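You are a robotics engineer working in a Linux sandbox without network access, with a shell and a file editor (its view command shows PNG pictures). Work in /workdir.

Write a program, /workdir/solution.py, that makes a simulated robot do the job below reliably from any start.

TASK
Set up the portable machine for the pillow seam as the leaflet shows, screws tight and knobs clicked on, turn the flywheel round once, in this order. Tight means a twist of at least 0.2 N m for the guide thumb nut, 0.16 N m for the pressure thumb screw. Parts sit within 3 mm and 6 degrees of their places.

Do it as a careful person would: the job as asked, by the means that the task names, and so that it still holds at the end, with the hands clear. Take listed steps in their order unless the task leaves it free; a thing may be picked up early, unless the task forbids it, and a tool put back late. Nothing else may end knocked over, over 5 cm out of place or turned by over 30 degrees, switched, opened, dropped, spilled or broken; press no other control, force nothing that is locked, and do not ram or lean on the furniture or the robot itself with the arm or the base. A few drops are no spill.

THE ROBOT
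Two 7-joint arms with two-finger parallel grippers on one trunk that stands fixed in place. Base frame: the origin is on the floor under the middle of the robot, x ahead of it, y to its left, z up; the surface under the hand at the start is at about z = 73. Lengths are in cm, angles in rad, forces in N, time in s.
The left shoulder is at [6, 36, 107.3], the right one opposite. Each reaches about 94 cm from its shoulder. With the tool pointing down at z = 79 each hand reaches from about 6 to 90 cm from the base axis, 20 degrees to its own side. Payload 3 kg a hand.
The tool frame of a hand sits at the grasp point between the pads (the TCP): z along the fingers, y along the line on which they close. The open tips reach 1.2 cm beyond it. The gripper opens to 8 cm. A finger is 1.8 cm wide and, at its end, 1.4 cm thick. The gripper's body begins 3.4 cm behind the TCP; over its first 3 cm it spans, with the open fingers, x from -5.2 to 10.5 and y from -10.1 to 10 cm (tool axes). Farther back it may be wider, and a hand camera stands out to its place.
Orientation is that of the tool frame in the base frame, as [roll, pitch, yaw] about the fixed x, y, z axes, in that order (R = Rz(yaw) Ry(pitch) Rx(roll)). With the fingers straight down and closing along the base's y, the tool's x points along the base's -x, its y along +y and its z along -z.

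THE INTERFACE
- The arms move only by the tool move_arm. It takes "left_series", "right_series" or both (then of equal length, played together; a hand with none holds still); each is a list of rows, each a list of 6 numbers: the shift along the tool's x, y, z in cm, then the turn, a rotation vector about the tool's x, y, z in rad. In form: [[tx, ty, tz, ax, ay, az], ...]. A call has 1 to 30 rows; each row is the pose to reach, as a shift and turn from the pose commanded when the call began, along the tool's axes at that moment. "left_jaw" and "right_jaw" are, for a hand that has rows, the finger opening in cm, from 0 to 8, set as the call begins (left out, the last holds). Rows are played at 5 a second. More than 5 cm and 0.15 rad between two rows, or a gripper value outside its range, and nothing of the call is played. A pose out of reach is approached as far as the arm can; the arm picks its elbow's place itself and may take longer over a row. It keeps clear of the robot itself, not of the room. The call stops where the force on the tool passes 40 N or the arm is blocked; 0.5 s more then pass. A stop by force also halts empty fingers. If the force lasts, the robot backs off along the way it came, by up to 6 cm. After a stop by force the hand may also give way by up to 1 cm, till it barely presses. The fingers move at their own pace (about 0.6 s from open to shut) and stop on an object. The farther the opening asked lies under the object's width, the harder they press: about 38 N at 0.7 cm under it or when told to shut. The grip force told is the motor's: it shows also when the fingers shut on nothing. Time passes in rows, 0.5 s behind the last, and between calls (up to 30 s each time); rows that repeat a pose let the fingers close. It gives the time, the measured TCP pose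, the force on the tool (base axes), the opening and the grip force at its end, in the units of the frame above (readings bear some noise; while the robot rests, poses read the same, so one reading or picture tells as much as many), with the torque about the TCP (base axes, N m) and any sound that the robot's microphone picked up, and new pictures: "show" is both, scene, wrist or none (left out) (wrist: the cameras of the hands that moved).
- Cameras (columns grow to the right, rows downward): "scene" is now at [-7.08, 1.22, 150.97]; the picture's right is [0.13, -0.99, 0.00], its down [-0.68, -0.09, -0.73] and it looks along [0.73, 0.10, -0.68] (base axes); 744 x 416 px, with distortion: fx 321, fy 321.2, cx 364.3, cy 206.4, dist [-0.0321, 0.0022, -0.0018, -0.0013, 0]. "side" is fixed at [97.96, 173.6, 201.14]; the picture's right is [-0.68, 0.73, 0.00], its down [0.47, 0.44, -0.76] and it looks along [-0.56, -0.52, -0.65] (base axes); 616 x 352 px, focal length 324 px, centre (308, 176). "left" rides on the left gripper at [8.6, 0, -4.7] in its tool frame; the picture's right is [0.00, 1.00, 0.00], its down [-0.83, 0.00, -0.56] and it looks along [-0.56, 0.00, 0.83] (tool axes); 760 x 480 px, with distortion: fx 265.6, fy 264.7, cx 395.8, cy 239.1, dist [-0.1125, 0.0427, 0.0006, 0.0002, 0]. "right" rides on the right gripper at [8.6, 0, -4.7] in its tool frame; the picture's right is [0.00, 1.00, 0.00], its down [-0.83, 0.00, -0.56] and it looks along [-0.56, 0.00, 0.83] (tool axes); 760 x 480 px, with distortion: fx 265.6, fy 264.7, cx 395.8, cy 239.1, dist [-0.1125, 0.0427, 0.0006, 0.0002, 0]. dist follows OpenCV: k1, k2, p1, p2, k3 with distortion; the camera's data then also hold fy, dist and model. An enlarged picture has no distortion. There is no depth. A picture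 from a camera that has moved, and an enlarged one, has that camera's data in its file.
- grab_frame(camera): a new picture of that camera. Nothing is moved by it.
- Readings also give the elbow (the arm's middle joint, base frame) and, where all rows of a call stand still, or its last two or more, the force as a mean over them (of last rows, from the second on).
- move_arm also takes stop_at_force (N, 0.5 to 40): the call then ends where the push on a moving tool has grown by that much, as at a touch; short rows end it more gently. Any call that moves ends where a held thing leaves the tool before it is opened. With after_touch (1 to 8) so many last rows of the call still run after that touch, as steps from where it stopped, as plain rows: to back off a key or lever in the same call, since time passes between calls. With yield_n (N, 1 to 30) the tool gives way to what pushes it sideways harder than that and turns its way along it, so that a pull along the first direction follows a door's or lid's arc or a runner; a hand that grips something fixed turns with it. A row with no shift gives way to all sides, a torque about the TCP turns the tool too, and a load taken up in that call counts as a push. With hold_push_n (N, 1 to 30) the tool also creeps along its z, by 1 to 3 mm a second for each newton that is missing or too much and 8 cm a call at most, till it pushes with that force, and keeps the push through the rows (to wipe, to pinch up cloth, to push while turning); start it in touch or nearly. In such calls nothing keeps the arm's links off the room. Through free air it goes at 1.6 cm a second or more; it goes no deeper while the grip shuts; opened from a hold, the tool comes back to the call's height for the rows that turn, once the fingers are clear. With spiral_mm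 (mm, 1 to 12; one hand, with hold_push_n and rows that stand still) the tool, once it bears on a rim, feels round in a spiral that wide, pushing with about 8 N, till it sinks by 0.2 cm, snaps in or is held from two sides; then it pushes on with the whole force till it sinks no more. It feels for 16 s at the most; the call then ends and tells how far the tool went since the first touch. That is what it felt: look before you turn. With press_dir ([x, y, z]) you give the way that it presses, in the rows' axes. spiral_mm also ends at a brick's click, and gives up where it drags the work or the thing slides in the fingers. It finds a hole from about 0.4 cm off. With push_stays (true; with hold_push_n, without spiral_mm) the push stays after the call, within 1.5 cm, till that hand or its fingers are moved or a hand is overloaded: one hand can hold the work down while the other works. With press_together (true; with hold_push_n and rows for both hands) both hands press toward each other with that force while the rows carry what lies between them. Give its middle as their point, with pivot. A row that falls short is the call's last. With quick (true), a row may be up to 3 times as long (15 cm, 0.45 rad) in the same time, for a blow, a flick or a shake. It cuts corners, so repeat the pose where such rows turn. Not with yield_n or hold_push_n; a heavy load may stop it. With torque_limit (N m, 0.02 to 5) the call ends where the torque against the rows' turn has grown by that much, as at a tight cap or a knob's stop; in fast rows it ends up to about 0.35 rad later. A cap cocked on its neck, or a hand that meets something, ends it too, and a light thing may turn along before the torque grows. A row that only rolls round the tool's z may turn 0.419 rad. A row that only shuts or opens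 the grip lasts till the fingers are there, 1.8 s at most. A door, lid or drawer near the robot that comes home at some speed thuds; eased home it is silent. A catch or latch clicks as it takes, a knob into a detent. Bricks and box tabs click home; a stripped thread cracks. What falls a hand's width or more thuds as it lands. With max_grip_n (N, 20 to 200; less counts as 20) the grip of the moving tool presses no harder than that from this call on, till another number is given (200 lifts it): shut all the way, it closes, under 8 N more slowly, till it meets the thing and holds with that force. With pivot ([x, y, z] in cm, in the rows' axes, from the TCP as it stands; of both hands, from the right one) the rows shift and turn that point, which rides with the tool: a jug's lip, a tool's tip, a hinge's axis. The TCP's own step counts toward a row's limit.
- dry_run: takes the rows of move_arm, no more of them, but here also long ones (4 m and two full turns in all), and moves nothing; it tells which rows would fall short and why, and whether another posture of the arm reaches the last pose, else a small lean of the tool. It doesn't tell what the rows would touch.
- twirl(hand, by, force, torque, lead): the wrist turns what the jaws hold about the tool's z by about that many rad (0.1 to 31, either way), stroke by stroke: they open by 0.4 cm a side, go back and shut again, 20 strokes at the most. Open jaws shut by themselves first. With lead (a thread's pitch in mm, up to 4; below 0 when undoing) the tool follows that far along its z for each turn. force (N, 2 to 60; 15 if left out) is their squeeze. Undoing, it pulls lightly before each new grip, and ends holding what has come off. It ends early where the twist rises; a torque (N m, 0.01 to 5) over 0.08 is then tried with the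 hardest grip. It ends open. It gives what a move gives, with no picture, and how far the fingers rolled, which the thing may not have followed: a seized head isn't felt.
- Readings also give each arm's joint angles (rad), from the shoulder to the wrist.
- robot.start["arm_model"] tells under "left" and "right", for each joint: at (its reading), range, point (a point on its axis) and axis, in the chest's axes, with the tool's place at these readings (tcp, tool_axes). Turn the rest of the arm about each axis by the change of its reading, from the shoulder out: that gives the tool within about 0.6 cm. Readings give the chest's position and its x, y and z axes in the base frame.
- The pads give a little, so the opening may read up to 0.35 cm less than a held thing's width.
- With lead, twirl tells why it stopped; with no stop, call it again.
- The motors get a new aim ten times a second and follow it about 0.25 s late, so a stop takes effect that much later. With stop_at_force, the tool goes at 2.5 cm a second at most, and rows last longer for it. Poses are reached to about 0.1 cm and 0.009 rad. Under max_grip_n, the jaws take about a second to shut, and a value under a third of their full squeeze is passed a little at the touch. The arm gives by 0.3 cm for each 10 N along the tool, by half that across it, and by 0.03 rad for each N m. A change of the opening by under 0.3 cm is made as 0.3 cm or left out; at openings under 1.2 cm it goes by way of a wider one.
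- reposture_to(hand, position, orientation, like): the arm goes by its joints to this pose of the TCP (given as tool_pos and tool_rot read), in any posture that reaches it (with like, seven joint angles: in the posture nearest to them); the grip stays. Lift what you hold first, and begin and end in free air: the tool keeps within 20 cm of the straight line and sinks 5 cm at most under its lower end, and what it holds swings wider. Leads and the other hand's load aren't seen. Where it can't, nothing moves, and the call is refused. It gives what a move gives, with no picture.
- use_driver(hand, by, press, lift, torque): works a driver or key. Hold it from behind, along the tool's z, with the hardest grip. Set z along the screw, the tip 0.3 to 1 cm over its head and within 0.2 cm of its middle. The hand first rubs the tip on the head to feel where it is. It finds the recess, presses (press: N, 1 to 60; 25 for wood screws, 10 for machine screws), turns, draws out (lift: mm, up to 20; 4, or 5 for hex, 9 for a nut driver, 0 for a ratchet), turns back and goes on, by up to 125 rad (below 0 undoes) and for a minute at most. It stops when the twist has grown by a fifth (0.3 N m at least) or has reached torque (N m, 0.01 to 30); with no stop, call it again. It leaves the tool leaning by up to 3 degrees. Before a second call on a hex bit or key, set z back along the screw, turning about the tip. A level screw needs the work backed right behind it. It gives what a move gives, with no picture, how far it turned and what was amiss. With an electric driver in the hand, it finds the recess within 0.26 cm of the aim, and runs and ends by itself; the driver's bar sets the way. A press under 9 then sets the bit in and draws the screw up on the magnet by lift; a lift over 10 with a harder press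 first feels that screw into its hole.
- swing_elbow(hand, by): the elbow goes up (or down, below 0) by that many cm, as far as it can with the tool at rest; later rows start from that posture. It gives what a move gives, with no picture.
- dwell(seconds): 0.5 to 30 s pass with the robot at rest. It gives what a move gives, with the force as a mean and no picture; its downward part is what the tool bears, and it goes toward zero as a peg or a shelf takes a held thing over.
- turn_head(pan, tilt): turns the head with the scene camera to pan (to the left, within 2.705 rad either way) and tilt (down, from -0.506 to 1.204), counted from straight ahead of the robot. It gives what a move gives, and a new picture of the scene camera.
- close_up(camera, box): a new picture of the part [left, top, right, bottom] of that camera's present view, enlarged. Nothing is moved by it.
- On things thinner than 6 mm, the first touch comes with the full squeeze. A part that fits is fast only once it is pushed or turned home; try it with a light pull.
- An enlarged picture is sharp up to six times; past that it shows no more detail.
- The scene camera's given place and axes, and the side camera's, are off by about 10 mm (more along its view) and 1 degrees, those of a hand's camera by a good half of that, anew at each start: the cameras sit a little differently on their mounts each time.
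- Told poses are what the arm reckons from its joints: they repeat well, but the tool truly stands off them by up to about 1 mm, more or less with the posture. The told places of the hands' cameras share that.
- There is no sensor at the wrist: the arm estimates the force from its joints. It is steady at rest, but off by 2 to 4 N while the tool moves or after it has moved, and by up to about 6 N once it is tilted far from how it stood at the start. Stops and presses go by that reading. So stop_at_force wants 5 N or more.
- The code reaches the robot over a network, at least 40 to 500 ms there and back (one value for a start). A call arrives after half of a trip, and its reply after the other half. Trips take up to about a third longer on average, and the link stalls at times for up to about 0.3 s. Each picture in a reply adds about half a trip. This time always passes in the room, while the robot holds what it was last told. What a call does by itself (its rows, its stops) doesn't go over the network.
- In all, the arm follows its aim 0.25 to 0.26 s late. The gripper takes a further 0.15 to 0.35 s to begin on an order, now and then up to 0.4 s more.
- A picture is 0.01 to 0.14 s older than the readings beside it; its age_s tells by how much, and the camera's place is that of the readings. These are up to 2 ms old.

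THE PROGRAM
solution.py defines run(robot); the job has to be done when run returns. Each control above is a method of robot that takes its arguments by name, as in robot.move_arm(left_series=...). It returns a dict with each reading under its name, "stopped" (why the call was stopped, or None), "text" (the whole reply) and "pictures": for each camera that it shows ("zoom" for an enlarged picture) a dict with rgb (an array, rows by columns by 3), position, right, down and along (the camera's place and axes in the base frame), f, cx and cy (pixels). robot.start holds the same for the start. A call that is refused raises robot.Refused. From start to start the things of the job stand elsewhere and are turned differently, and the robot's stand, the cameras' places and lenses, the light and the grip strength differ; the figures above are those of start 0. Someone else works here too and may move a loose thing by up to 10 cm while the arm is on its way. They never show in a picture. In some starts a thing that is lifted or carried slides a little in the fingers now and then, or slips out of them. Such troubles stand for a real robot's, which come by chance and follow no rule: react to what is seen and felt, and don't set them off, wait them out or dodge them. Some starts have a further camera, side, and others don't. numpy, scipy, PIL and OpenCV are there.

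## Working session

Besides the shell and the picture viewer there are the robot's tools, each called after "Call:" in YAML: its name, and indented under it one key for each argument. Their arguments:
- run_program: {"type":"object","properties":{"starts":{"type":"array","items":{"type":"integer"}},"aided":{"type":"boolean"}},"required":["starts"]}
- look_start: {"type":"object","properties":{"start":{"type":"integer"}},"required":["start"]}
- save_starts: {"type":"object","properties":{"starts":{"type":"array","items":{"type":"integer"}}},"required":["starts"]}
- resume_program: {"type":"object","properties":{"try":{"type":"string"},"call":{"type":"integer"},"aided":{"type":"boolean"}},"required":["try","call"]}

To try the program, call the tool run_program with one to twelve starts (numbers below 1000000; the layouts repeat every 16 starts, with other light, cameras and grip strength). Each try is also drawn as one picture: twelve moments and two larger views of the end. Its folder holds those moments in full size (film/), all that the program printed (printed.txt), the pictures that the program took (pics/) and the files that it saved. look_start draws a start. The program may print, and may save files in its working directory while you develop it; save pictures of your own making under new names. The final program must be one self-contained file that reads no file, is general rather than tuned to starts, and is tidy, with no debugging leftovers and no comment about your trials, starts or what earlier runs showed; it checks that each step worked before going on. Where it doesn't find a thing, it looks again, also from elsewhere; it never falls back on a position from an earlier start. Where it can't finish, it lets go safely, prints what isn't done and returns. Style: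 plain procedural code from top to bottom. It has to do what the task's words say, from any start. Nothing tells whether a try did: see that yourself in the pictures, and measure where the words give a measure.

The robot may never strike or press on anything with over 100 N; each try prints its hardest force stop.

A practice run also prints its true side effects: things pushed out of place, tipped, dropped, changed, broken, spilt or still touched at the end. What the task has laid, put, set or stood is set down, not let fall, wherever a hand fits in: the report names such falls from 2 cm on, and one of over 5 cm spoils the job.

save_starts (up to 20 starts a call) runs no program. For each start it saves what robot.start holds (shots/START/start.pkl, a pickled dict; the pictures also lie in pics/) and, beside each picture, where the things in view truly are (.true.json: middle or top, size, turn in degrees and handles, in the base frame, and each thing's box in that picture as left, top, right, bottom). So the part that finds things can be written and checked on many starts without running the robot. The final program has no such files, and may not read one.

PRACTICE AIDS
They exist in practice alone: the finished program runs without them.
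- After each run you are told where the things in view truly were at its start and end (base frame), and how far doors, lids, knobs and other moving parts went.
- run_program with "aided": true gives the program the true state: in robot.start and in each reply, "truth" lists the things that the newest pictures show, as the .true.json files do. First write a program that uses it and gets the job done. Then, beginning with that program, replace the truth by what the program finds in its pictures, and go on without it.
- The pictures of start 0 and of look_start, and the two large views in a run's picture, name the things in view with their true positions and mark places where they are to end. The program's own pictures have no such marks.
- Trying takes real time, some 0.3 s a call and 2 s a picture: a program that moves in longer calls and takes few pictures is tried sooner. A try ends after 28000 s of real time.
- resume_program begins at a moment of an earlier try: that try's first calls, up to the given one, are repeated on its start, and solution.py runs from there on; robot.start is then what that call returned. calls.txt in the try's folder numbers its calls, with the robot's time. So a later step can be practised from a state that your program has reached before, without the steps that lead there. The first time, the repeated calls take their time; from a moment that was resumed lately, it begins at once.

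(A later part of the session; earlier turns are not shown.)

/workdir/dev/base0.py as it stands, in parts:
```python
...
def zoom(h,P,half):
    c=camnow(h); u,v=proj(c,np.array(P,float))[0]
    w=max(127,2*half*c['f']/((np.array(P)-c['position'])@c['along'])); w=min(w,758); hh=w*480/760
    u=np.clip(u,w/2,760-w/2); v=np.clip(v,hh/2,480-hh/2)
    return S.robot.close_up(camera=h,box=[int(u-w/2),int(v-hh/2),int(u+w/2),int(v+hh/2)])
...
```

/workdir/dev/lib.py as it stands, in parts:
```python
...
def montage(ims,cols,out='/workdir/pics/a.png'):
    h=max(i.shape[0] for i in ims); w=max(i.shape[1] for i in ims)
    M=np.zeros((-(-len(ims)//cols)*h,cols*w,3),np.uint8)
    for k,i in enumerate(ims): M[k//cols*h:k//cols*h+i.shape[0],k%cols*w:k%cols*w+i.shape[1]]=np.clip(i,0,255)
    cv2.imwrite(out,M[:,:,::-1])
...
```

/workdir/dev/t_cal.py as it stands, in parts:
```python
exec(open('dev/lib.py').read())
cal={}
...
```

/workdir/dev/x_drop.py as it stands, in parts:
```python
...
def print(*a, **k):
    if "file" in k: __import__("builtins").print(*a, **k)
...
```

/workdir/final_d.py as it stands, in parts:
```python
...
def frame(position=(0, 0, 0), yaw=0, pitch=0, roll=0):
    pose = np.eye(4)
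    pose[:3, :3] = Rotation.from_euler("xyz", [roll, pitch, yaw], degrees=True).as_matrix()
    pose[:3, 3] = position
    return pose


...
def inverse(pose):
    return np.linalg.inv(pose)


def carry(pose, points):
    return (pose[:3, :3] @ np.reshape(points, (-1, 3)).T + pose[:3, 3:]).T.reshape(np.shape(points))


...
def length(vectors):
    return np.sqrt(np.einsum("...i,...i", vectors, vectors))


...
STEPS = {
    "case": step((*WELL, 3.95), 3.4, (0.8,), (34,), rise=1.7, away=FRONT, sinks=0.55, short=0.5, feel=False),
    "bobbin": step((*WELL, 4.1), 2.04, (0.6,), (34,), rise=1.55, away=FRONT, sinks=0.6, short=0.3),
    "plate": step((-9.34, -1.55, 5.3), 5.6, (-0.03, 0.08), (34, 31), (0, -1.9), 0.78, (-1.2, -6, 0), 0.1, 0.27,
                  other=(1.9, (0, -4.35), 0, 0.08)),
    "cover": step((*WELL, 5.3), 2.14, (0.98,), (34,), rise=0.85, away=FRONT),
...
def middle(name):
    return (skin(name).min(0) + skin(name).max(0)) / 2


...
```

Call:
run_program:
  starts: [232,233,234,235,236,237,238,239,240,241,242,243]

```text
start 232: the program ran to its end; ended at 2037 s after 946 calls; force stops 0; side effects: none; picture: runs/058_start232/film.png
truly, at the start (base frame, cm): portable machine middle [69.7, 0.1, 84.2], turned -126.0 degrees; bobbin case middle [56.8, 28.0, 74.4], turned -90.0 degrees; wound bobbin middle [56.8, 34.0, 74.3], turned -90.0 degrees; throat plate middle [66.3, 28.5, 74.7], turned -90.0 degrees; bobbin cover middle [56.8, 39.7, 74.5], turned -90.0 degrees; half-inch edge guide middle [77.6, 29.0, 74.3], turned -90.0 degrees; bed extension middle [74.2, 39.0, 75.6], turned -90.0 degrees; spool felt middle [71.8, -28.5, 74.7], turned -90.0 degrees; top spool middle [58.9, -34.8, 75.9], turned 41.0 degrees; spare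 bobbin middle [58.7, -42.7, 73.6], turned -107.0 degrees; guide thumb nut middle [62.5, 38.5, 74.4], turned -90.0 degrees; pressure thumb screw middle [79.2, -36.5, 74.5], turned -90.0 degrees; tension knob middle [70.0, -22.3, 73.8], turned 98.0 degrees; width knob middle [86.0, -29.1, 73.8], turned 111.0 degrees; spool holder pin middle [75.3, -33.8, 74.5], turned 49.0 degrees; spool cap middle [63.8, -29.7, 74.3], turned -160.0 degrees
truly, at the end (base frame, cm): portable machine middle [66.9, 4.8, 84.2], turned -79.0 degrees; bobbin case middle [61.9, 13.5, 77.5], turned -124.0 degrees; wound bobbin middle [61.9, 13.5, 77.6], turned -24.0 degrees; throat plate middle [63.7, 13.7, 78.4], turned -79.0 degrees; bobbin cover middle [62.0, 13.4, 79.0], turned -80.0 degrees; half-inch edge guide middle [63.4, 9.2, 78.8], turned -80.0 degrees; bed extension middle [64.1, 20.2, 76.3], turned -79.0 degrees; spool felt middle [70.3, -2.9, 94.8], turned -94.0 degrees; top spool middle [70.2, -3.0, 97.2], turned 66.0 degrees; spare bobbin middle [71.5, -9.3, 94.4], turned 128.0 degrees; guide thumb nut middle [61.5, 7.2, 79.9], turned -56.0 degrees; pressure thumb screw middle [66.9, 14.9, 94.4], turned -33.0 degrees; tension knob middle [68.0, 9.2, 94.3], turned 51.0 degrees; width knob middle [69.1, 3.3, 94.3], turned 137.0 degrees; spool holder pin middle [70.3, -3.0, 96.9], turned -150.0 degrees; spool cap middle [70.3, -3.0, 100.1], turned -136.0 degrees
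bobbin: the bobbin is not where it was
The machine is set up and its flywheel turned round once.

start 233: the program ran to its end; ended at 2149 s after 1029 calls; force stops 0; side effects: none; picture: runs/058_start233/film.png
truly, at the start (base frame, cm): portable machine middle [77.0, 11.1, 84.2], turned 171.0 degrees; bobbin case middle [60.9, 32.8, 74.4], turned -89.0 degrees; wound bobbin middle [62.0, 39.1, 74.3], turned 85.0 degrees; throat plate middle [70.4, 33.6, 74.7], turned -89.0 degrees; bobbin cover middle [60.6, 44.5, 74.5], turned -89.0 degrees; half-inch edge guide middle [81.7, 34.3, 74.3], turned -89.0 degrees; bed extension middle [78.0, 44.3, 75.6], turned -89.0 degrees; spool felt middle [76.8, -23.5, 74.7], turned -90.0 degrees; top spool middle [69.2, -31.5, 75.9], turned -90.0 degrees; spare bobbin middle [61.8, -31.5, 74.3], turned -90.0 degrees; guide thumb nut middle [66.3, 43.5, 74.4], turned -89.0 degrees; pressure thumb screw middle [83.6, -26.4, 74.5], turned -165.0 degrees; tension knob middle [58.7, -13.1, 73.8], turned -95.0 degrees; width knob middle [90.7, -18.8, 73.8], turned -50.0 degrees; spool holder pin middle [74.9, -28.9, 74.5], turned 9.0 degrees; spool cap middle [75.5, -15.1, 73.6], turned -92.0 degrees
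truly, at the end (base frame, cm): portable machine middle [70.6, 8.6, 84.2], turned -78.0 degrees; throat plate middle [67.2, 17.4, 78.4], turned -79.0 degrees; bobbin cover middle [65.5, 17.0, 79.0], turned -79.0 degrees; half-inch edge guide middle [67.0, 12.9, 78.8], turned -78.0 degrees; bed extension middle [67.5, 23.9, 76.3], turned -79.0 degrees; spool felt middle [74.0, 0.8, 94.8], turned 131.0 degrees; top spool middle [74.1, 0.8, 97.2], turned -64.0 degrees; spare bobbin middle [75.4, -5.5, 94.4], turned -169.0 degrees; guide thumb nut middle [65.1, 10.8, 79.9], turned -70.0 degrees; pressure thumb screw middle [70.5, 18.6, 94.4], turned -150.0 degrees; tension knob middle [71.7, 12.9, 94.3], turned -85.0 degrees; width knob middle [72.8, 7.1, 94.3], turned -41.0 degrees; spool holder pin middle [74.1, 0.8, 97.0], turned -168.0 degrees; spool cap middle [74.1, 0.8, 100.2], turned -139.0 degrees; flywheel middle [76.3, -9.9, 89.8], turned to 371.9 degrees (shut 0.0, open 360.0)
truly, parts that move: flywheel turns from 0 (shut) to 360 (open) degrees: 371.9 at the start, 371.9 to 371.9 on the way, 371.9 at the end
cap: the cap is not where it was
The machine is set up and its flywheel turned round once.

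start 234: the program ran to its end; ended at 2420 s after 1229 calls; force stops 0; side effects: none; picture: runs/058_start234/film.png
truly, at the start (base frame, cm): portable machine middle [59.0, 1.4, 84.2], turned -8.0 degrees; bobbin case middle [46.8, 28.0, 74.4], turned -90.0 degrees; wound bobbin middle [50.1, 34.5, 74.3], turned -108.0 degrees; throat plate middle [56.3, 28.5, 74.7], turned -90.0 degrees; bobbin cover middle [46.8, 39.7, 74.5], turned -90.0 degrees; half-inch edge guide middle [81.6, 20.0, 73.6], turned -67.0 degrees; bed extension middle [64.2, 39.0, 75.6], turned -90.0 degrees; spool felt middle [63.3, -29.2, 74.7], turned -91.0 degrees; top spool middle [53.1, -38.6, 75.9], turned 126.0 degrees; spare bobbin middle [48.2, -37.0, 74.3], turned -91.0 degrees; guide thumb nut middle [52.5, 38.5, 74.4], turned -90.0 degrees; pressure thumb screw middle [76.6, -37.9, 73.8], turned 163.0 degrees; tension knob middle [47.9, -21.6, 73.8], turned -9.0 degrees; width knob middle [74.3, -20.3, 73.8], turned -58.0 degrees; spool holder pin middle [62.3, -38.6, 74.5], turned -82.0 degrees; spool cap middle [48.6, -16.0, 73.6], turned 37.0 degrees
truly, at the end (base frame, cm): portable machine middle [64.8, 4.1, 84.2], turned -101.0 degrees; throat plate middle [65.2, 13.6, 78.4], turned -101.0 degrees; bobbin cover middle [63.5, 13.9, 79.0], turned -102.0 degrees; half-inch edge guide middle [63.2, 9.6, 78.8], turned -102.0 degrees; bed extension middle [68.0, 19.5, 76.3], turned -102.0 degrees; spool felt middle [65.1, -4.4, 94.8], turned 34.0 degrees; top spool middle [65.0, -4.4, 97.2], turned 159.0 degrees; spare bobbin middle [63.8, -10.7, 94.4], turned 3.0 degrees; guide thumb nut middle [60.7, 8.3, 79.9], turned -57.0 degrees; pressure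 thumb screw middle [68.7, 13.5, 94.4], turned 160.0 degrees; tension knob middle [67.5, 7.8, 94.3], turned -38.0 degrees; width knob middle [66.3, 1.9, 94.3], turned 8.0 degrees; spool holder pin middle [65.0, -4.4, 96.9], turned 153.0 degrees; spool cap middle [65.0, -4.4, 100.1], turned 41.0 degrees; flywheel middle [62.9, -15.1, 89.8], turned to 371.7 degrees (shut 0.0, open 360.0); thread parts tray middle [59.4, -33.2, 74.0], turned -91.0 degrees
truly, parts that move: flywheel turns from 0 (shut) to 360 (open) degrees: 371.7 at the start, 371.7 to 371.7 on the way, 371.7 at the end
plate: stopped in row 4 (right hand): the force on the tool changed by as much as was asked
plate: the machine is not where it was
width knob: the width knob is not where it was
screw: stopped in row 29 (right hand): the held thing left the tool
pin: stopped in row 3 (right hand): the force on the tool changed by as much as was asked
The machine is set up and its flywheel turned round once.

start 235: the program ran to its end; ended at 2144 s after 947 calls; force stops 0; side effects: none; picture: runs/058_start235/film.png
truly, at the start (base frame, cm): portable machine middle [67.6, 7.0, 84.2], turned -86.0 degrees; bobbin case middle [52.7, 34.6, 74.4], turned 8.0 degrees; wound bobbin middle [46.5, 27.7, 73.6], turned -107.0 degrees; throat plate middle [61.3, 33.5, 74.7], turned -90.0 degrees; bobbin cover middle [51.8, 44.7, 74.5], turned -90.0 degrees; half-inch edge guide middle [72.6, 34.0, 74.3], turned -90.0 degrees; bed extension middle [70.2, 42.8, 75.6], turned -87.0 degrees; spool felt middle [66.8, -23.5, 74.7], turned -90.0 degrees; top spool middle [56.0, -30.2, 75.9], turned 179.0 degrees; spare bobbin middle [64.8, -32.9, 74.3], turned 6.0 degrees; guide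 thumb nut middle [52.6, 39.5, 74.4], turned 92.0 degrees; pressure thumb screw middle [71.1, -29.5, 74.5], turned -125.0 degrees; tension knob middle [55.1, -12.5, 73.8], turned 167.0 degrees; width knob middle [82.6, -24.3, 73.8], turned 21.0 degrees; spool holder pin middle [72.7, -34.5, 74.5], turned -174.0 degrees; spool cap middle [51.7, -23.6, 74.3], turned -54.0 degrees
truly, at the end (base frame, cm): portable machine middle [70.9, 9.3, 84.2], turned -78.0 degrees; throat plate middle [67.5, 18.2, 78.4], turned -78.0 degrees; bobbin cover middle [65.8, 17.8, 79.0], turned -79.0 degrees; half-inch edge guide middle [67.3, 13.6, 78.8], turned -78.0 degrees; bed extension middle [67.7, 24.6, 76.3], turned -78.0 degrees; spool felt middle [74.4, 1.5, 94.8], turned 68.0 degrees; top spool middle [74.4, 1.5, 97.2], turned -168.0 degrees; spare bobbin middle [75.7, -4.7, 94.4], turned 48.0 degrees; guide thumb nut middle [65.4, 11.6, 79.9], turned 101.0 degrees; pressure thumb screw middle [70.7, 19.4, 94.4], turned -93.0 degrees; tension knob middle [71.9, 13.7, 94.3], turned -166.0 degrees; width knob middle [73.1, 7.8, 94.3], turned 59.0 degrees; spool holder pin middle [74.4, 1.6, 96.9], turned 11.0 degrees; spool cap middle [74.4, 1.6, 100.1], turned -48.0 degrees; flywheel middle [76.6, -9.1, 89.8], turned to 372.2 degrees (shut 0.0, open 360.0); thread parts tray middle [63.1, -27.4, 74.0], turned -90.0 degrees
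truly, parts that move: flywheel turns from 0 (shut) to 360 (open) degrees: 372.2 at the start, 372.2 to 372.2 on the way, 372.2 at the end
screw: the screw is not where it was
pin: the pin is not where it was
The machine is set up and its flywheel turned round once.

start 236: the program ran to its end; ended at 2146 s after 1000 calls; force stops 0; side effects: none; picture: runs/058_start236/film.png
truly, at the start (base frame, cm): portable machine middle [64.7, 17.9, 84.2], turned 147.0 degrees; bobbin case middle [51.3, 43.1, 74.4], turned -89.0 degrees; wound bobbin middle [62.5, 49.2, 74.3], turned 32.0 degrees; throat plate middle [60.8, 43.8, 74.7], turned -89.0 degrees; bobbin cover middle [51.0, 54.8, 74.5], turned -89.0 degrees; half-inch edge guide middle [72.1, 44.5, 74.3], turned -89.0 degrees; bed extension middle [68.4, 54.5, 75.6], turned -89.0 degrees; spool felt middle [66.8, -13.5, 74.7], turned -90.0 degrees; top spool middle [57.6, -19.0, 75.9], turned 28.0 degrees; spare bobbin middle [69.2, -22.4, 74.3], turned -7.0 degrees; guide thumb nut middle [56.8, 53.7, 74.4], turned -89.0 degrees; pressure thumb screw middle [74.2, -21.5, 74.5], turned -90.0 degrees; tension knob middle [52.0, -16.6, 74.5], turned 139.0 degrees; width knob middle [79.8, -5.9, 73.8], turned 112.0 degrees; spool holder pin middle [62.9, -19.0, 74.5], turned 3.0 degrees; spool cap middle [47.1, -4.3, 73.6], turned -118.0 degrees
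truly, at the end (base frame, cm): portable machine middle [64.5, 21.7, 84.2], turned -106.0 degrees; throat plate middle [65.6, 31.1, 78.4], turned -106.0 degrees; bobbin cover middle [63.9, 31.5, 79.0], turned -106.0 degrees; half-inch edge guide middle [63.4, 27.2, 78.8], turned -105.0 degrees; bed extension middle [68.8, 36.7, 76.3], turned -105.0 degrees; spool felt middle [64.2, 13.1, 94.8], turned 91.0 degrees; top spool middle [64.2, 13.0, 97.2], turned 56.0 degrees; spare bobbin middle [62.4, 7.0, 94.4], turned 105.0 degrees; guide thumb nut middle [60.7, 26.2, 79.9], turned -74.0 degrees; pressure thumb screw middle [69.1, 30.7, 94.4], turned -71.0 degrees; tension knob middle [67.5, 25.1, 94.3], turned 143.0 degrees; width knob middle [65.9, 19.3, 94.3], turned 111.0 degrees; spool holder pin middle [64.2, 13.0, 97.0], turned 178.0 degrees; spool cap middle [64.2, 12.9, 100.2], turned -134.0 degrees; flywheel middle [61.1, 2.7, 89.8], turned to 372.0 degrees (shut 0.0, open 360.0)
truly, parts that move: flywheel turns from 0 (shut) to 360 (open) degrees: 372 at the start, 372 to 372 on the way, 372 at the end
extension: the extension is not where it was
The machine is set up and its flywheel turned round once.

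start 237: the program ran to its end; ended at 2772 s after 1266 calls; force stops 0; side effects: none; picture: runs/058_start237/film.png
truly, at the start (base frame, cm): portable machine middle [53.3, -4.9, 84.2], turned 128.0 degrees; bobbin case middle [41.9, 21.2, 74.4], turned -105.0 degrees; wound bobbin middle [46.8, 16.1, 73.6], turned -7.0 degrees; throat plate middle [51.3, 23.5, 74.7], turned -90.0 degrees; bobbin cover middle [48.6, 30.3, 74.5], turned -100.0 degrees; half-inch edge guide middle [65.3, 24.9, 74.3], turned -46.0 degrees; bed extension middle [59.2, 34.0, 75.6], turned -90.0 degrees; spool felt middle [56.8, -33.5, 74.7], turned -90.0 degrees; top spool middle [50.3, -44.2, 75.9], turned 86.0 degrees; spare bobbin middle [36.1, -40.0, 73.6], turned -92.0 degrees; guide thumb nut middle [42.1, 29.5, 74.4], turned 128.0 degrees; pressure thumb screw middle [71.5, -30.7, 73.8], turned -146.0 degrees; tension knob middle [41.8, -33.5, 74.5], turned -90.0 degrees; width knob middle [64.8, -31.6, 74.5], turned -10.0 degrees; spool holder pin middle [41.8, -41.8, 74.5], turned 104.0 degrees; spool cap middle [51.8, -34.8, 74.3], turned -13.0 degrees
truly, at the end (base frame, cm): portable machine middle [64.4, 1.4, 84.2], turned -81.0 degrees; bobbin case middle [59.7, 10.3, 77.5], turned 141.0 degrees; throat plate middle [61.4, 10.4, 78.4], turned -81.0 degrees; bobbin cover middle [59.7, 10.1, 79.0], turned -81.0 degrees; half-inch edge guide middle [61.0, 6.0, 78.8], turned -82.0 degrees; bed extension middle [62.0, 17.0, 76.3], turned -81.0 degrees; spool felt middle [67.5, -6.4, 94.8], turned 34.0 degrees; top spool middle [67.5, -6.4, 97.2], turned 131.0 degrees; spare bobbin middle [68.6, -12.8, 94.4], turned 51.0 degrees; guide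 thumb nut middle [59.0, 3.9, 79.9], turned 68.0 degrees; pressure thumb screw middle [64.7, 11.5, 94.4], turned -72.0 degrees; tension knob middle [65.6, 5.8, 94.3], turned -148.0 degrees; width knob middle [66.6, -0.1, 94.3], turned -110.0 degrees; spool holder pin middle [67.5, -6.4, 97.0], turned 39.0 degrees; spool cap middle [67.5, -6.3, 100.2], turned 9.0 degrees; flywheel middle [69.3, -17.2, 89.8], turned to 372.2 degrees (shut 0.0, open 360.0)
truly, parts that move: flywheel turns from 0 (shut) to 360 (open) degrees: 372.2 at the start, 372.2 to 372.2 on the way, 372.2 at the end
guide: stopped in row 20 (left hand): the held thing left the tool
extension: the extension is not where it was
tension knob: the tension knob is not where it was
felt: stopped in row 11 (right hand): the held thing left the tool
felt: stopped in row 2 (right hand): the force on the tool changed by as much as was asked
felt: stopped in row 4 (right hand): the force on the tool changed by as much as was asked
felt: the felt is not where it was
The machine is set up and its flywheel turned round once.

start 238: the program ran to its end; ended at 2134 s after 960 calls; force stops 0; side effects: none; picture: runs/058_start238/film.png
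truly, at the start (base frame, cm): portable machine middle [59.6, 15.6, 84.2], turned -7.0 degrees; bobbin case middle [46.9, 41.2, 74.4], turned -83.0 degrees; wound bobbin middle [55.9, 48.1, 74.3], turned -178.0 degrees; throat plate middle [56.2, 42.8, 74.7], turned -83.0 degrees; bobbin cover middle [45.1, 46.4, 74.5], turned 85.0 degrees; half-inch edge guide middle [78.0, 36.4, 73.6], turned -149.0 degrees; bed extension middle [62.9, 54.1, 75.6], turned -83.0 degrees; spool felt middle [61.8, -13.5, 74.7], turned -90.0 degrees; top spool middle [45.1, -20.0, 75.9], turned 157.0 degrees; spare bobbin middle [49.6, -19.7, 74.3], turned -62.0 degrees; guide thumb nut middle [51.3, 52.3, 74.4], turned -83.0 degrees; pressure thumb screw middle [69.2, -21.5, 74.5], turned -90.0 degrees; tension knob middle [58.3, -5.2, 73.8], turned 90.0 degrees; width knob middle [75.4, -9.8, 73.8], turned 161.0 degrees; spool holder pin middle [64.2, -18.0, 74.5], turned -2.0 degrees; spool cap middle [43.5, -2.0, 73.6], turned -164.0 degrees
truly, at the end (base frame, cm): portable machine middle [65.4, 19.5, 84.2], turned -87.0 degrees; bobbin case middle [61.7, 28.8, 77.5], turned -144.0 degrees; wound bobbin middle [61.8, 28.9, 77.6], turned 35.0 degrees; throat plate middle [63.4, 28.7, 78.4], turned -87.0 degrees; bobbin cover middle [61.7, 28.6, 79.0], turned 92.0 degrees; half-inch edge guide middle [62.6, 24.3, 78.8], turned -87.0 degrees; bed extension middle [64.7, 35.2, 76.3], turned -88.0 degrees; spool felt middle [67.8, 11.3, 94.8], turned 97.0 degrees; top spool middle [67.7, 11.2, 97.2], turned 56.0 degrees; spare bobbin middle [68.0, 4.9, 94.4], turned 15.0 degrees; guide thumb nut middle [60.4, 22.5, 79.9], turned -34.0 degrees; pressure thumb screw middle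 [66.9, 29.4, 94.4], turned 23.0 degrees; tension knob middle [67.1, 23.7, 94.3], turned 47.0 degrees; width knob middle [67.4, 17.7, 94.3], turned -138.0 degrees; spool holder pin middle [67.7, 11.2, 97.0], turned -162.0 degrees; spool cap middle [67.7, 11.2, 100.2], turned -147.0 degrees
bobbin: the bobbin is not where it was
The machine is set up and its flywheel turned round once.

start 239: the program ran to its end; ended at 2231 s after 1039 calls; force stops 0; side effects: none; picture: runs/058_start239/film.png
truly, at the start (base frame, cm): portable machine middle [63.2, 7.5, 84.2], turned 0.0 degrees; bobbin case middle [51.8, 38.0, 74.4], turned -90.0 degrees; wound bobbin middle [60.5, 30.9, 73.6], turned -72.0 degrees; throat plate middle [61.3, 38.5, 74.7], turned -90.0 degrees; bobbin cover middle [51.8, 49.7, 74.5], turned -90.0 degrees; half-inch edge guide middle [72.6, 39.0, 74.3], turned -90.0 degrees; bed extension middle [69.2, 49.0, 75.6], turned -90.0 degrees; spool felt middle [66.8, -18.5, 74.7], turned -90.0 degrees; top spool middle [60.9, -26.0, 75.9], turned -168.0 degrees; spare bobbin middle [49.3, -27.0, 74.3], turned 169.0 degrees; guide thumb nut middle [57.5, 48.5, 74.4], turned -90.0 degrees; pressure thumb screw middle [72.0, -23.4, 74.5], turned 42.0 degrees; tension knob middle [58.6, -8.1, 73.8], turned 74.0 degrees; width knob middle [80.4, -16.2, 73.8], turned -101.0 degrees; spool holder pin middle [74.0, -26.5, 74.5], turned 74.0 degrees; spool cap middle [51.7, -20.1, 74.3], turned 81.0 degrees
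truly, at the end (base frame, cm): portable machine middle [72.9, 15.5, 84.2], turned -87.0 degrees; throat plate middle [70.8, 24.7, 78.4], turned -87.0 degrees; bobbin cover middle [69.2, 24.6, 79.0], turned -87.0 degrees; half-inch edge guide middle [70.0, 20.4, 78.8], turned -86.0 degrees; bed extension middle [72.0, 31.2, 76.3], turned -86.0 degrees; spool felt middle [75.3, 7.4, 94.8], turned -26.0 degrees; top spool middle [75.3, 7.4, 97.2], turned -149.0 degrees; spare bobbin middle [75.6, 0.9, 94.4], turned -112.0 degrees; guide thumb nut middle [67.8, 18.5, 79.9], turned -58.0 degrees; pressure thumb screw middle [74.2, 25.5, 94.4], turned 45.0 degrees; tension knob middle [74.6, 19.7, 94.3], turned 77.0 degrees; width knob middle [74.9, 13.7, 94.3], turned -28.0 degrees; spool holder pin middle [75.3, 7.3, 97.0], turned -36.0 degrees; spool cap middle [75.3, 7.3, 100.2], turned 100.0 degrees; flywheel middle [75.9, -3.6, 89.8], turned to 372.5 degrees (shut 0.0, open 360.0); thread parts tray middle [63.0, -22.5, 74.0], turned -90.0 degrees
truly, parts that move: flywheel turns from 0 (shut) to 360 (open) degrees: 372.5 at the start, 372.5 to 372.5 on the way, 372.5 at the end
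guide: the guide is not where it was
width knob: stopped in row 11 (right hand): the held thing left the tool
screw: stopped in row 15 (left hand): the held thing left the tool
The machine is set up and its flywheel turned round once.

start 240: the program ran to its end; ended at 2260 s after 1051 calls; force stops 0; side effects: none; picture: runs/058_start240/film.png
truly, at the start (base frame, cm): portable machine middle [62.8, 28.0, 84.2], turned 1.0 degrees; bobbin case middle [51.8, 43.0, 74.4], turned -90.0 degrees; wound bobbin middle [56.5, 50.5, 74.3], turned 9.0 degrees; throat plate middle [61.3, 43.5, 74.7], turned -90.0 degrees; bobbin cover middle [51.8, 54.7, 74.5], turned -90.0 degrees; half-inch edge guide middle [72.6, 44.0, 74.3], turned -90.0 degrees; bed extension middle [69.2, 54.0, 75.6], turned -90.0 degrees; spool felt middle [66.8, -13.5, 74.7], turned -90.0 degrees; top spool middle [53.0, -24.0, 75.9], turned 144.0 degrees; spare bobbin middle [55.4, -19.2, 74.3], turned -5.0 degrees; guide thumb nut middle [46.4, 42.5, 74.0], turned 92.0 degrees; pressure thumb screw middle [83.4, -21.5, 73.8], turned 113.0 degrees; tension knob middle [65.7, -2.1, 73.8], turned 170.0 degrees; width knob middle [75.5, -16.6, 74.5], turned -126.0 degrees; spool holder pin middle [63.4, -22.5, 74.5], turned -148.0 degrees; spool cap middle [52.3, -14.9, 74.3], turned 59.0 degrees
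truly, at the end (base frame, cm): portable machine middle [72.1, 20.7, 84.2], turned -86.0 degrees; throat plate middle [69.8, 29.9, 78.4], turned -86.0 degrees; bobbin cover middle [68.1, 29.7, 79.0], turned -86.0 degrees; half-inch edge guide middle [69.0, 25.5, 78.8], turned -84.0 degrees; bed extension middle [70.9, 36.3, 76.3], turned -86.0 degrees; spool felt middle [74.7, 12.6, 94.8], turned 109.0 degrees; top spool middle [74.6, 12.6, 97.2], turned 178.0 degrees; spare bobbin middle [75.1, 6.2, 94.4], turned -137.0 degrees; guide thumb nut middle [66.9, 23.6, 79.9], turned -97.0 degrees; pressure thumb screw middle [73.2, 30.7, 94.4], turned 154.0 degrees; tension knob middle [73.7, 24.9, 94.3], turned -121.0 degrees; width knob middle [74.1, 18.9, 94.3], turned -60.0 degrees; spool holder pin middle [74.6, 12.5, 96.9], turned -142.0 degrees; spool cap middle [74.6, 12.5, 100.1], turned 109.0 degrees; flywheel middle [75.4, 1.7, 89.8], turned to 372.6 degrees (shut 0.0, open 360.0)
truly, parts that move: flywheel turns from 0 (shut) to 360 (open) degrees: 372.6 at the start, 372.6 to 372.6 on the way, 372.6 at the end
tension knob: the tension knob is not where it was
The machine is set up and its flywheel turned round once.

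start 241: the program ran to its end; ended at 2043 s after 936 calls; force stops 0; side effects: none; picture: runs/058_start241/film.png
truly, at the start (base frame, cm): portable machine middle [70.9, -2.7, 84.2], turned 179.0 degrees; bobbin case middle [56.8, 23.0, 74.4], turned -90.0 degrees; wound bobbin middle [74.7, 27.8, 74.3], turned 35.0 degrees; throat plate middle [66.3, 23.5, 74.7], turned -90.0 degrees; bobbin cover middle [56.8, 34.7, 74.5], turned -90.0 degrees; half-inch edge guide middle [87.8, 19.9, 73.6], turned -162.0 degrees; bed extension middle [74.2, 34.0, 75.6], turned -90.0 degrees; spool felt middle [71.8, -33.5, 74.7], turned -90.0 degrees; top spool middle [74.4, -39.8, 75.9], turned 3.0 degrees; spare bobbin middle [75.4, -47.4, 73.6], turned 73.0 degrees; guide thumb nut middle [63.6, 33.2, 74.4], turned 37.0 degrees; pressure thumb screw middle [87.5, -36.3, 73.8], turned -93.0 degrees; tension knob middle [69.4, -23.5, 73.8], turned -76.0 degrees; width knob middle [85.6, -24.8, 73.8], turned -168.0 degrees; spool holder pin middle [68.5, -43.7, 74.7], turned -135.0 degrees; spool cap middle [57.3, -36.0, 74.3], turned -82.0 degrees
truly, at the end (base frame, cm): portable machine middle [60.7, -3.6, 84.2], turned -97.0 degrees; bobbin case middle [58.5, 6.2, 77.5], turned -141.0 degrees; wound bobbin middle [58.4, 6.2, 77.6], turned -45.0 degrees; throat plate middle [60.1, 5.9, 78.4], turned -97.0 degrees; bobbin cover middle [58.4, 6.0, 79.0], turned -97.0 degrees; half-inch edge guide middle [58.6, 1.6, 78.8], turned -97.0 degrees; bed extension middle [62.4, 12.0, 76.3], turned -97.0 degrees; spool felt middle [61.6, -12.0, 94.8], turned 98.0 degrees; top spool middle [61.6, -12.1, 97.2], turned 26.0 degrees; spare bobbin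 middle [60.9, -18.4, 94.4], turned -69.0 degrees; guide thumb nut middle [56.2, 0.3, 79.9], turned -6.0 degrees; pressure thumb screw middle [63.7, 6.0, 94.4], turned 5.0 degrees; tension knob middle [63.0, 0.3, 94.3], turned -156.0 degrees; width knob middle [62.3, -5.7, 94.3], turned -10.0 degrees; spool holder pin middle [61.6, -12.0, 97.0], turned 149.0 degrees; spool cap middle [61.6, -12.0, 100.2], turned -82.0 degrees
tension knob: the tension knob is not where it was
The machine is set up and its flywheel turned round once.

start 242: the program ran to its end; ended at 2547 s after 1213 calls; force stops 0; side effects: none; picture: runs/058_start242/film.png
truly, at the start (base frame, cm): portable machine middle [67.0, -1.2, 84.2], turned 96.0 degrees; bobbin case middle [46.8, 28.0, 74.4], turned -90.0 degrees; wound bobbin middle [44.4, 32.2, 74.3], turned -10.0 degrees; throat plate middle [56.3, 28.5, 74.7], turned -90.0 degrees; bobbin cover middle [46.8, 39.7, 74.5], turned -90.0 degrees; half-inch edge guide middle [67.6, 29.0, 74.3], turned -90.0 degrees; bed extension middle [64.2, 39.0, 75.6], turned -90.0 degrees; spool felt middle [61.8, -28.5, 74.7], turned -90.0 degrees; top spool middle [51.7, -36.2, 75.9], turned -171.0 degrees; spare bobbin middle [45.9, -39.5, 74.3], turned 141.0 degrees; guide thumb nut middle [59.8, 34.1, 74.4], turned 82.0 degrees; pressure thumb screw middle [71.1, -30.2, 74.5], turned 145.0 degrees; tension knob middle [50.4, -31.6, 74.5], turned 86.0 degrees; width knob middle [75.7, -36.6, 73.8], turned 102.0 degrees; spool holder pin middle [56.3, -37.6, 74.5], turned 176.0 degrees; spool cap middle [42.7, -18.0, 73.6], turned -31.0 degrees
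truly, at the end (base frame, cm): portable machine middle [64.8, 1.6, 84.2], turned -87.0 degrees; bobbin case middle [61.0, 10.9, 77.5], turned 139.0 degrees; throat plate middle [62.7, 10.9, 78.4], turned -87.0 degrees; bobbin cover middle [61.0, 10.7, 79.0], turned -87.0 degrees; half-inch edge guide middle [61.8, 6.5, 78.8], turned -86.0 degrees; bed extension middle [63.8, 17.3, 76.3], turned 93.0 degrees; spool felt middle [67.3, -6.6, 94.8], turned 49.0 degrees; top spool middle [67.2, -6.6, 97.2], turned -137.0 degrees; spare bobbin middle [67.6, -12.9, 94.4], turned 9.0 degrees; guide thumb nut middle [59.7, 4.6, 79.9], turned -25.0 degrees; pressure thumb screw middle [66.1, 11.6, 94.4], turned 180.0 degrees; tension knob middle [66.5, 5.8, 94.3], turned 51.0 degrees; width knob middle [66.8, -0.2, 94.3], turned 135.0 degrees; spool holder pin middle [67.2, -6.5, 96.9], turned 124.0 degrees; spool cap middle [67.2, -6.5, 100.1], turned -28.0 degrees; flywheel middle [67.8, -17.4, 89.8], turned to 372.1 degrees (shut 0.0, open 360.0)
truly, parts that move: flywheel turns from 0 (shut) to 360 (open) degrees: 372.1 at the start, 372.1 to 372.1 on the way, 372.1 at the end
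extension: stopped in row 3 (left hand): the held thing left the tool
tension knob: stopped in row 14 (right hand): the held thing left the tool
tension knob: stopped in row 5 (left hand): the held thing left the tool
The machine is set up and its flywheel turned round once.

start 243: the program ran to its end; ended at 2104 s after 909 calls; force stops 0; side effects: none; picture: runs/058_start243/film.png
truly, at the start (base frame, cm): portable machine middle [64.1, 16.4, 84.2], turned 116.0 degrees; bobbin case middle [46.3, 40.8, 74.4], turned 94.0 degrees; wound bobbin middle [44.4, 50.0, 74.3], turned 50.0 degrees; throat plate middle [56.3, 43.5, 74.7], turned -90.0 degrees; bobbin cover middle [46.8, 54.7, 74.5], turned -90.0 degrees; half-inch edge guide middle [67.6, 44.0, 74.3], turned -90.0 degrees; bed extension middle [63.7, 52.7, 75.6], turned 94.0 degrees; spool felt middle [61.8, -13.5, 74.7], turned -90.0 degrees; top spool middle [57.4, -20.8, 75.9], turned -124.0 degrees; spare bobbin middle [62.2, -17.9, 74.3], turned 179.0 degrees; guide thumb nut middle [52.5, 53.5, 74.4], turned -90.0 degrees; pressure thumb screw middle [76.8, -14.7, 73.8], turned -150.0 degrees; tension knob middle [48.6, -15.8, 74.5], turned -132.0 degrees; width knob middle [67.2, -18.8, 74.5], turned 78.0 degrees; spool holder pin middle [61.8, -21.5, 77.1], turned -90.0 degrees; spool cap middle [54.5, -14.9, 74.3], turned -102.0 degrees
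truly, at the end (base frame, cm): portable machine middle [64.1, 17.3, 84.2], turned -86.0 degrees; bobbin case middle [60.1, 26.6, 77.5], turned 35.0 degrees; wound bobbin middle [60.0, 26.7, 77.6], turned -127.0 degrees; throat plate middle [61.9, 26.5, 78.4], turned -86.0 degrees; bobbin cover middle [60.2, 26.4, 79.0], turned -86.0 degrees; half-inch edge guide middle [61.1, 22.1, 78.8], turned -86.0 degrees; bed extension middle [62.9, 33.0, 76.3], turned 94.0 degrees; spool felt middle [66.5, 9.2, 94.8], turned -58.0 degrees; top spool middle [66.5, 9.2, 97.2], turned -108.0 degrees; spare bobbin middle [67.0, 2.8, 94.4], turned -117.0 degrees; guide thumb nut middle [58.9, 20.3, 79.9], turned -26.0 degrees; pressure thumb screw middle [65.3, 27.4, 94.4], turned -131.0 degrees; tension knob middle [65.7, 21.6, 94.3], turned -114.0 degrees; width knob middle [66.1, 15.6, 94.3], turned -39.0 degrees; spool holder pin middle [66.6, 9.2, 96.9], turned -72.0 degrees; spool cap middle [66.6, 9.2, 100.1], turned -100.0 degrees
bobbin: the bobbin is not where it was
The machine is set up and its flywheel turned round once.
```

```bash
cd /workdir && cmp solution.py final_d.py && cmp solution.py runs/058_start232/solution.py && echo same; cat > /tmp/c.py <<'EOF'
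exec(open('dev/lib.py').read())
N=('plate','cover','guide','extension','felt','spool','spare bobbin','nut','screw','tension knob','width knob','pin','cap')
D={232:((66.9,4.8,-79),(63.7,13.7),(62.0,13.4),(63.4,9.2),(64.1,20.2),(70.3,-2.9),(70.2,-3.0),(71.5,-9.3),(61.5,7.2),(66.9,14.9),(68.0,9.2),(69.1,3.3),(70.3,-3.0),(70.3,-3.0)),
233:((70.6,8.6,-78),(67.2,17.4),(65.5,17.0),(67.0,12.9),(67.5,23.9),(74.0,0.8),(74.1,0.8),(75.4,-5.5),(65.1,10.8),(70.5,18.6),(71.7,12.9),(72.8,7.1),(74.1,0.8),(74.1,0.8)),
234:((64.8,4.1,-101),(65.2,13.6),(63.5,13.9),(63.2,9.6),(68.0,19.5),(65.1,-4.4),(65.0,-4.4),(63.8,-10.7),(60.7,8.3),(68.7,13.5),(67.5,7.8),(66.3,1.9),(65.0,-4.4),(65.0,-4.4)),
235:((70.9,9.3,-78),(67.5,18.2),(65.8,17.8),(67.3,13.6),(67.7,24.6),(74.4,1.5),(74.4,1.5),(75.7,-4.7),(65.4,11.6),(70.7,19.4),(71.9,13.7),(73.1,7.8),(74.4,1.6),(74.4,1.6)),
236:((64.5,21.7,-106),(65.6,31.1),(63.9,31.5),(63.4,27.2),(68.8,36.7),(64.2,13.1),(64.2,13.0),(62.4,7.0),(60.7,26.2),(69.1,30.7),(67.5,25.1),(65.9,19.3),(64.2,13.0),(64.2,12.9)),
237:((64.4,1.4,-81),(61.4,10.4),(59.7,10.1),(61.0,6.0),(62.0,17.0),(67.5,-6.4),(67.5,-6.4),(68.6,-12.8),(59.0,3.9),(64.7,11.5),(65.6,5.8),(66.6,-0.1),(67.5,-6.4),(67.5,-6.3)),
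238:((65.4,19.5,-87),(63.4,28.7),(61.7,28.6),(62.6,24.3),(64.7,35.2),(67.8,11.3),(67.7,11.2),(68.0,4.9),(60.4,22.5),(66.9,29.4),(67.1,23.7),(67.4,17.7),(67.7,11.2),(67.7,11.2)),
239:((72.9,15.5,-87),(70.8,24.7),(69.2,24.6),(70.0,20.4),(72.0,31.2),(75.3,7.4),(75.3,7.4),(75.6,0.9),(67.8,18.5),(74.2,25.5),(74.6,19.7),(74.9,13.7),(75.3,7.3),(75.3,7.3)),
240:((72.1,20.7,-86),(69.8,29.9),(68.1,29.7),(69.0,25.5),(70.9,36.3),(74.7,12.6),(74.6,12.6),(75.1,6.2),(66.9,23.6),(73.2,30.7),(73.7,24.9),(74.1,18.9),(74.6,12.5),(74.6,12.5)),
241:((60.7,-3.6,-97),(60.1,5.9),(58.4,6.0),(58.6,1.6),(62.4,12.0),(61.6,-12.0),(61.6,-12.1),(60.9,-18.4),(56.2,0.3),(63.7,6.0),(63.0,0.3),(62.3,-5.7),(61.6,-12.0),(61.6,-12.0)),
242:((64.8,1.6,-87),(62.7,10.9),(61.0,10.7),(61.8,6.5),(63.8,17.3),(67.3,-6.6),(67.2,-6.6),(67.6,-12.9),(59.7,4.6),(66.1,11.6),(66.5,5.8),(66.8,-0.2),(67.2,-6.5),(67.2,-6.5)),
243:((64.1,17.3,-86),(61.9,26.5),(60.2,26.4),(61.1,22.1),(62.9,33.0),(66.5,9.2),(66.5,9.2),(67.0,2.8),(58.9,20.3),(65.3,27.4),(65.7,21.6),(66.1,15.6),(66.6,9.2),(66.6,9.2))}
for s,(m,*ps) in D.items():
    M=frame((m[0],m[1],0),m[2]); e={n:10*length((carry(inverse(M),(*p,0))-middle(n)-STEPS[n].seat)[:2]) for n,p in zip(N,ps)}
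    w=max(e,key=e.get); print(s,'guide %.1f mm'%e['guide'],'| worst: %s %.1f mm'%(w,e[w]))
ims=[]
for s in (232,238,241,243):
    fs=sorted(glob.glob(f'runs/058_start{s}/pics/*zoom.png'),key=lambda f:int(os.path.basename(f).split('_')[0]))[-5:]
    for f in fs:
        im=cv2.imread(f)[::-1,::-1,::-1]; im=cv2.resize(np.ascontiguousarray(im),(300,190),interpolation=cv2.INTER_AREA); cv2.putText(im,str(s),(2,12),0,.45,(255,255,0)); ims.append(im)
montage(ims,5)
EOF
python3 /tmp/c.py; echo; grep -c "held thing left" runs/058_*/printed.txt; echo; grep -c "force on the tool" runs/058_*/printed.txt | grep -v ":0"; grep -n "#" solution.py | grep -i "start [0-9]\|run [0-9]\|trial\|debug\|earlier"; grep -n "open(\|pickle\|truth\|imread" solution.py
```

```text
same
232 guide 1.4 mm | worst: extension 2.0 mm
233 guide 1.1 mm | worst: felt 2.0 mm
234 guide 2.4 mm | worst: guide 2.4 mm
235 guide 1.1 mm | worst: nut 1.3 mm
236 guide 1.5 mm | worst: cap 3.4 mm
237 guide 2.3 mm | worst: guide 2.3 mm
238 guide 1.3 mm | worst: extension 1.7 mm
239 guide 2.0 mm | worst: guide 2.0 mm
240 guide 1.9 mm | worst: guide 1.9 mm
241 guide 1.0 mm | worst: extension 2.3 mm
242 guide 2.2 mm | worst: guide 2.2 mm
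243 guide 1.5 mm | worst: extension 1.8 mm

runs/058_start232/printed.txt:0
runs/058_start233/printed.txt:0
runs/058_start234/printed.txt:1
runs/058_start235/printed.txt:0
runs/058_start236/printed.txt:0
runs/058_start237/printed.txt:2
runs/058_start238/printed.txt:0
runs/058_start239/printed.txt:2
runs/058_start240/printed.txt:0
runs/058_start241/printed.txt:0
runs/058_start242/printed.txt:3
runs/058_start243/printed.txt:0

runs/058_start234/printed.txt:2
runs/058_start237/printed.txt:2
2113:def bring_into_open(name):
2160:        bring_into_open(name)
```

View /workdir/pics/a.png

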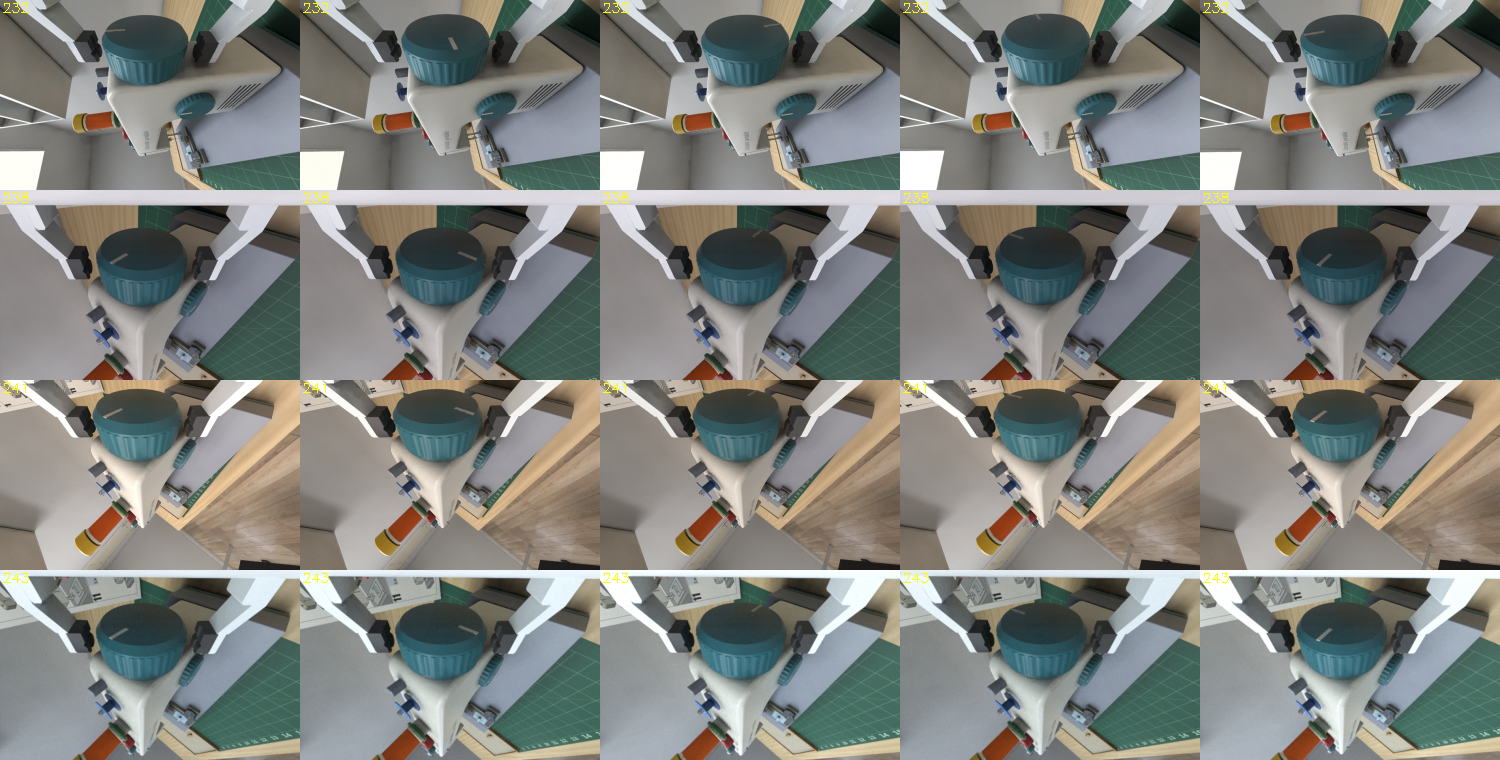

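```bash
cd /workdir; ls -la | head -80; md5sum solution.py final_d.py; ls -d src_058* 2>/dev/null; wc -l solution.py; grep -nE "open\(|np\.load|imread|imwrite|pickle|truth" solution.py | head
```

```text
total 608
drwxr-xr-x  13 agent agent   4096 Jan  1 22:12 .
drwxr-xr-x  22 root  root    4096 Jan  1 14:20 ..
drwxr-xr-x   2 agent agent   4096 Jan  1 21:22 dev
-rw-r--r--   1 agent agent 107640 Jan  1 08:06 final_a.py
-rw-r--r--   1 agent agent 110417 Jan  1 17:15 final_b.py
-rw-r--r--   1 agent agent 110964 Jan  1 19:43 final_c.py
-rw-r--r--   1 agent agent 111538 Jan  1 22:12 final_d.py
drwxr-xr-x   2 agent agent   4096 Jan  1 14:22 pics
drwxr-xr-x 205 agent agent   4096 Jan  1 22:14 runs
drwxr-xr-x  20 agent agent   4096 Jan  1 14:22 shots
-rw-r--r--   1 agent agent 111538 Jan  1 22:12 solution.py
drwxr-xr-x   2 agent agent   4096 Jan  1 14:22 src
drwxr-xr-x   2 agent agent   4096 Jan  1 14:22 src_044
drwxr-xr-x   2 agent agent   4096 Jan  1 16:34 src_050
drwxr-xr-x   2 agent agent   4096 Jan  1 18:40 src_052
drwxr-xr-x   2 agent agent   4096 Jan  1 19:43 src_054
drwxr-xr-x   2 agent agent   4096 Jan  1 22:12 src_058
drwxr-xr-x   3 agent agent   4096 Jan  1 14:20 start0
-rw-r--r--   1 agent agent    802 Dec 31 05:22 summ.py
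d142674ceee015b700f044b23544b7ff  solution.py
d142674ceee015b700f044b23544b7ff  final_d.py
src_058
2241 solution.py
2113:def bring_into_open(name):
2160:        bring_into_open(name)
```

```bash
cd /workdir; ls -dt */ | head -20; ls dev | head -150
```

```text
runs/
src_058/
dev/
src_054/
src_052/
src_050/
src/
pics/
shots/
src_044/
start0/
base0.py
brief.py
build.py
cal.pkl
cal5.pkl
calib.py
calls.sh
debug.py
drops.py
filt.py
guide.py
hover.py
large.pkl
lib.py
m5.npy
mach.pkl
mont.py
mot0.py
nut.py
ortho.py
pics.py
poses0.pkl
poses1.pkl
poses10.pkl
poses13.pkl
poses3.pkl
poses6.pkl
poses9.pkl
rebuild.py
show.sh
slips.py
stat.py
sub.py
t1.py
t2.py
t3.py
t9.py
t_cal.py
t_cal2.py
t_cal3.py
t_cal4.py
t_col.py
t_dims.py
t_drop.py
t_find.py
t_fit.py
t_flip.py
t_hand.py
t_head.py
t_large.py
t_late.py
t_leaf.py
t_mach.py
t_meet.py
t_over.py
t_parts.py
t_plan.py
t_route.py
t_top.py
tools.py
unused.py
x_drop.py
x_flip.py
x_guide.py
x_screw.py
x_wheel.py
```

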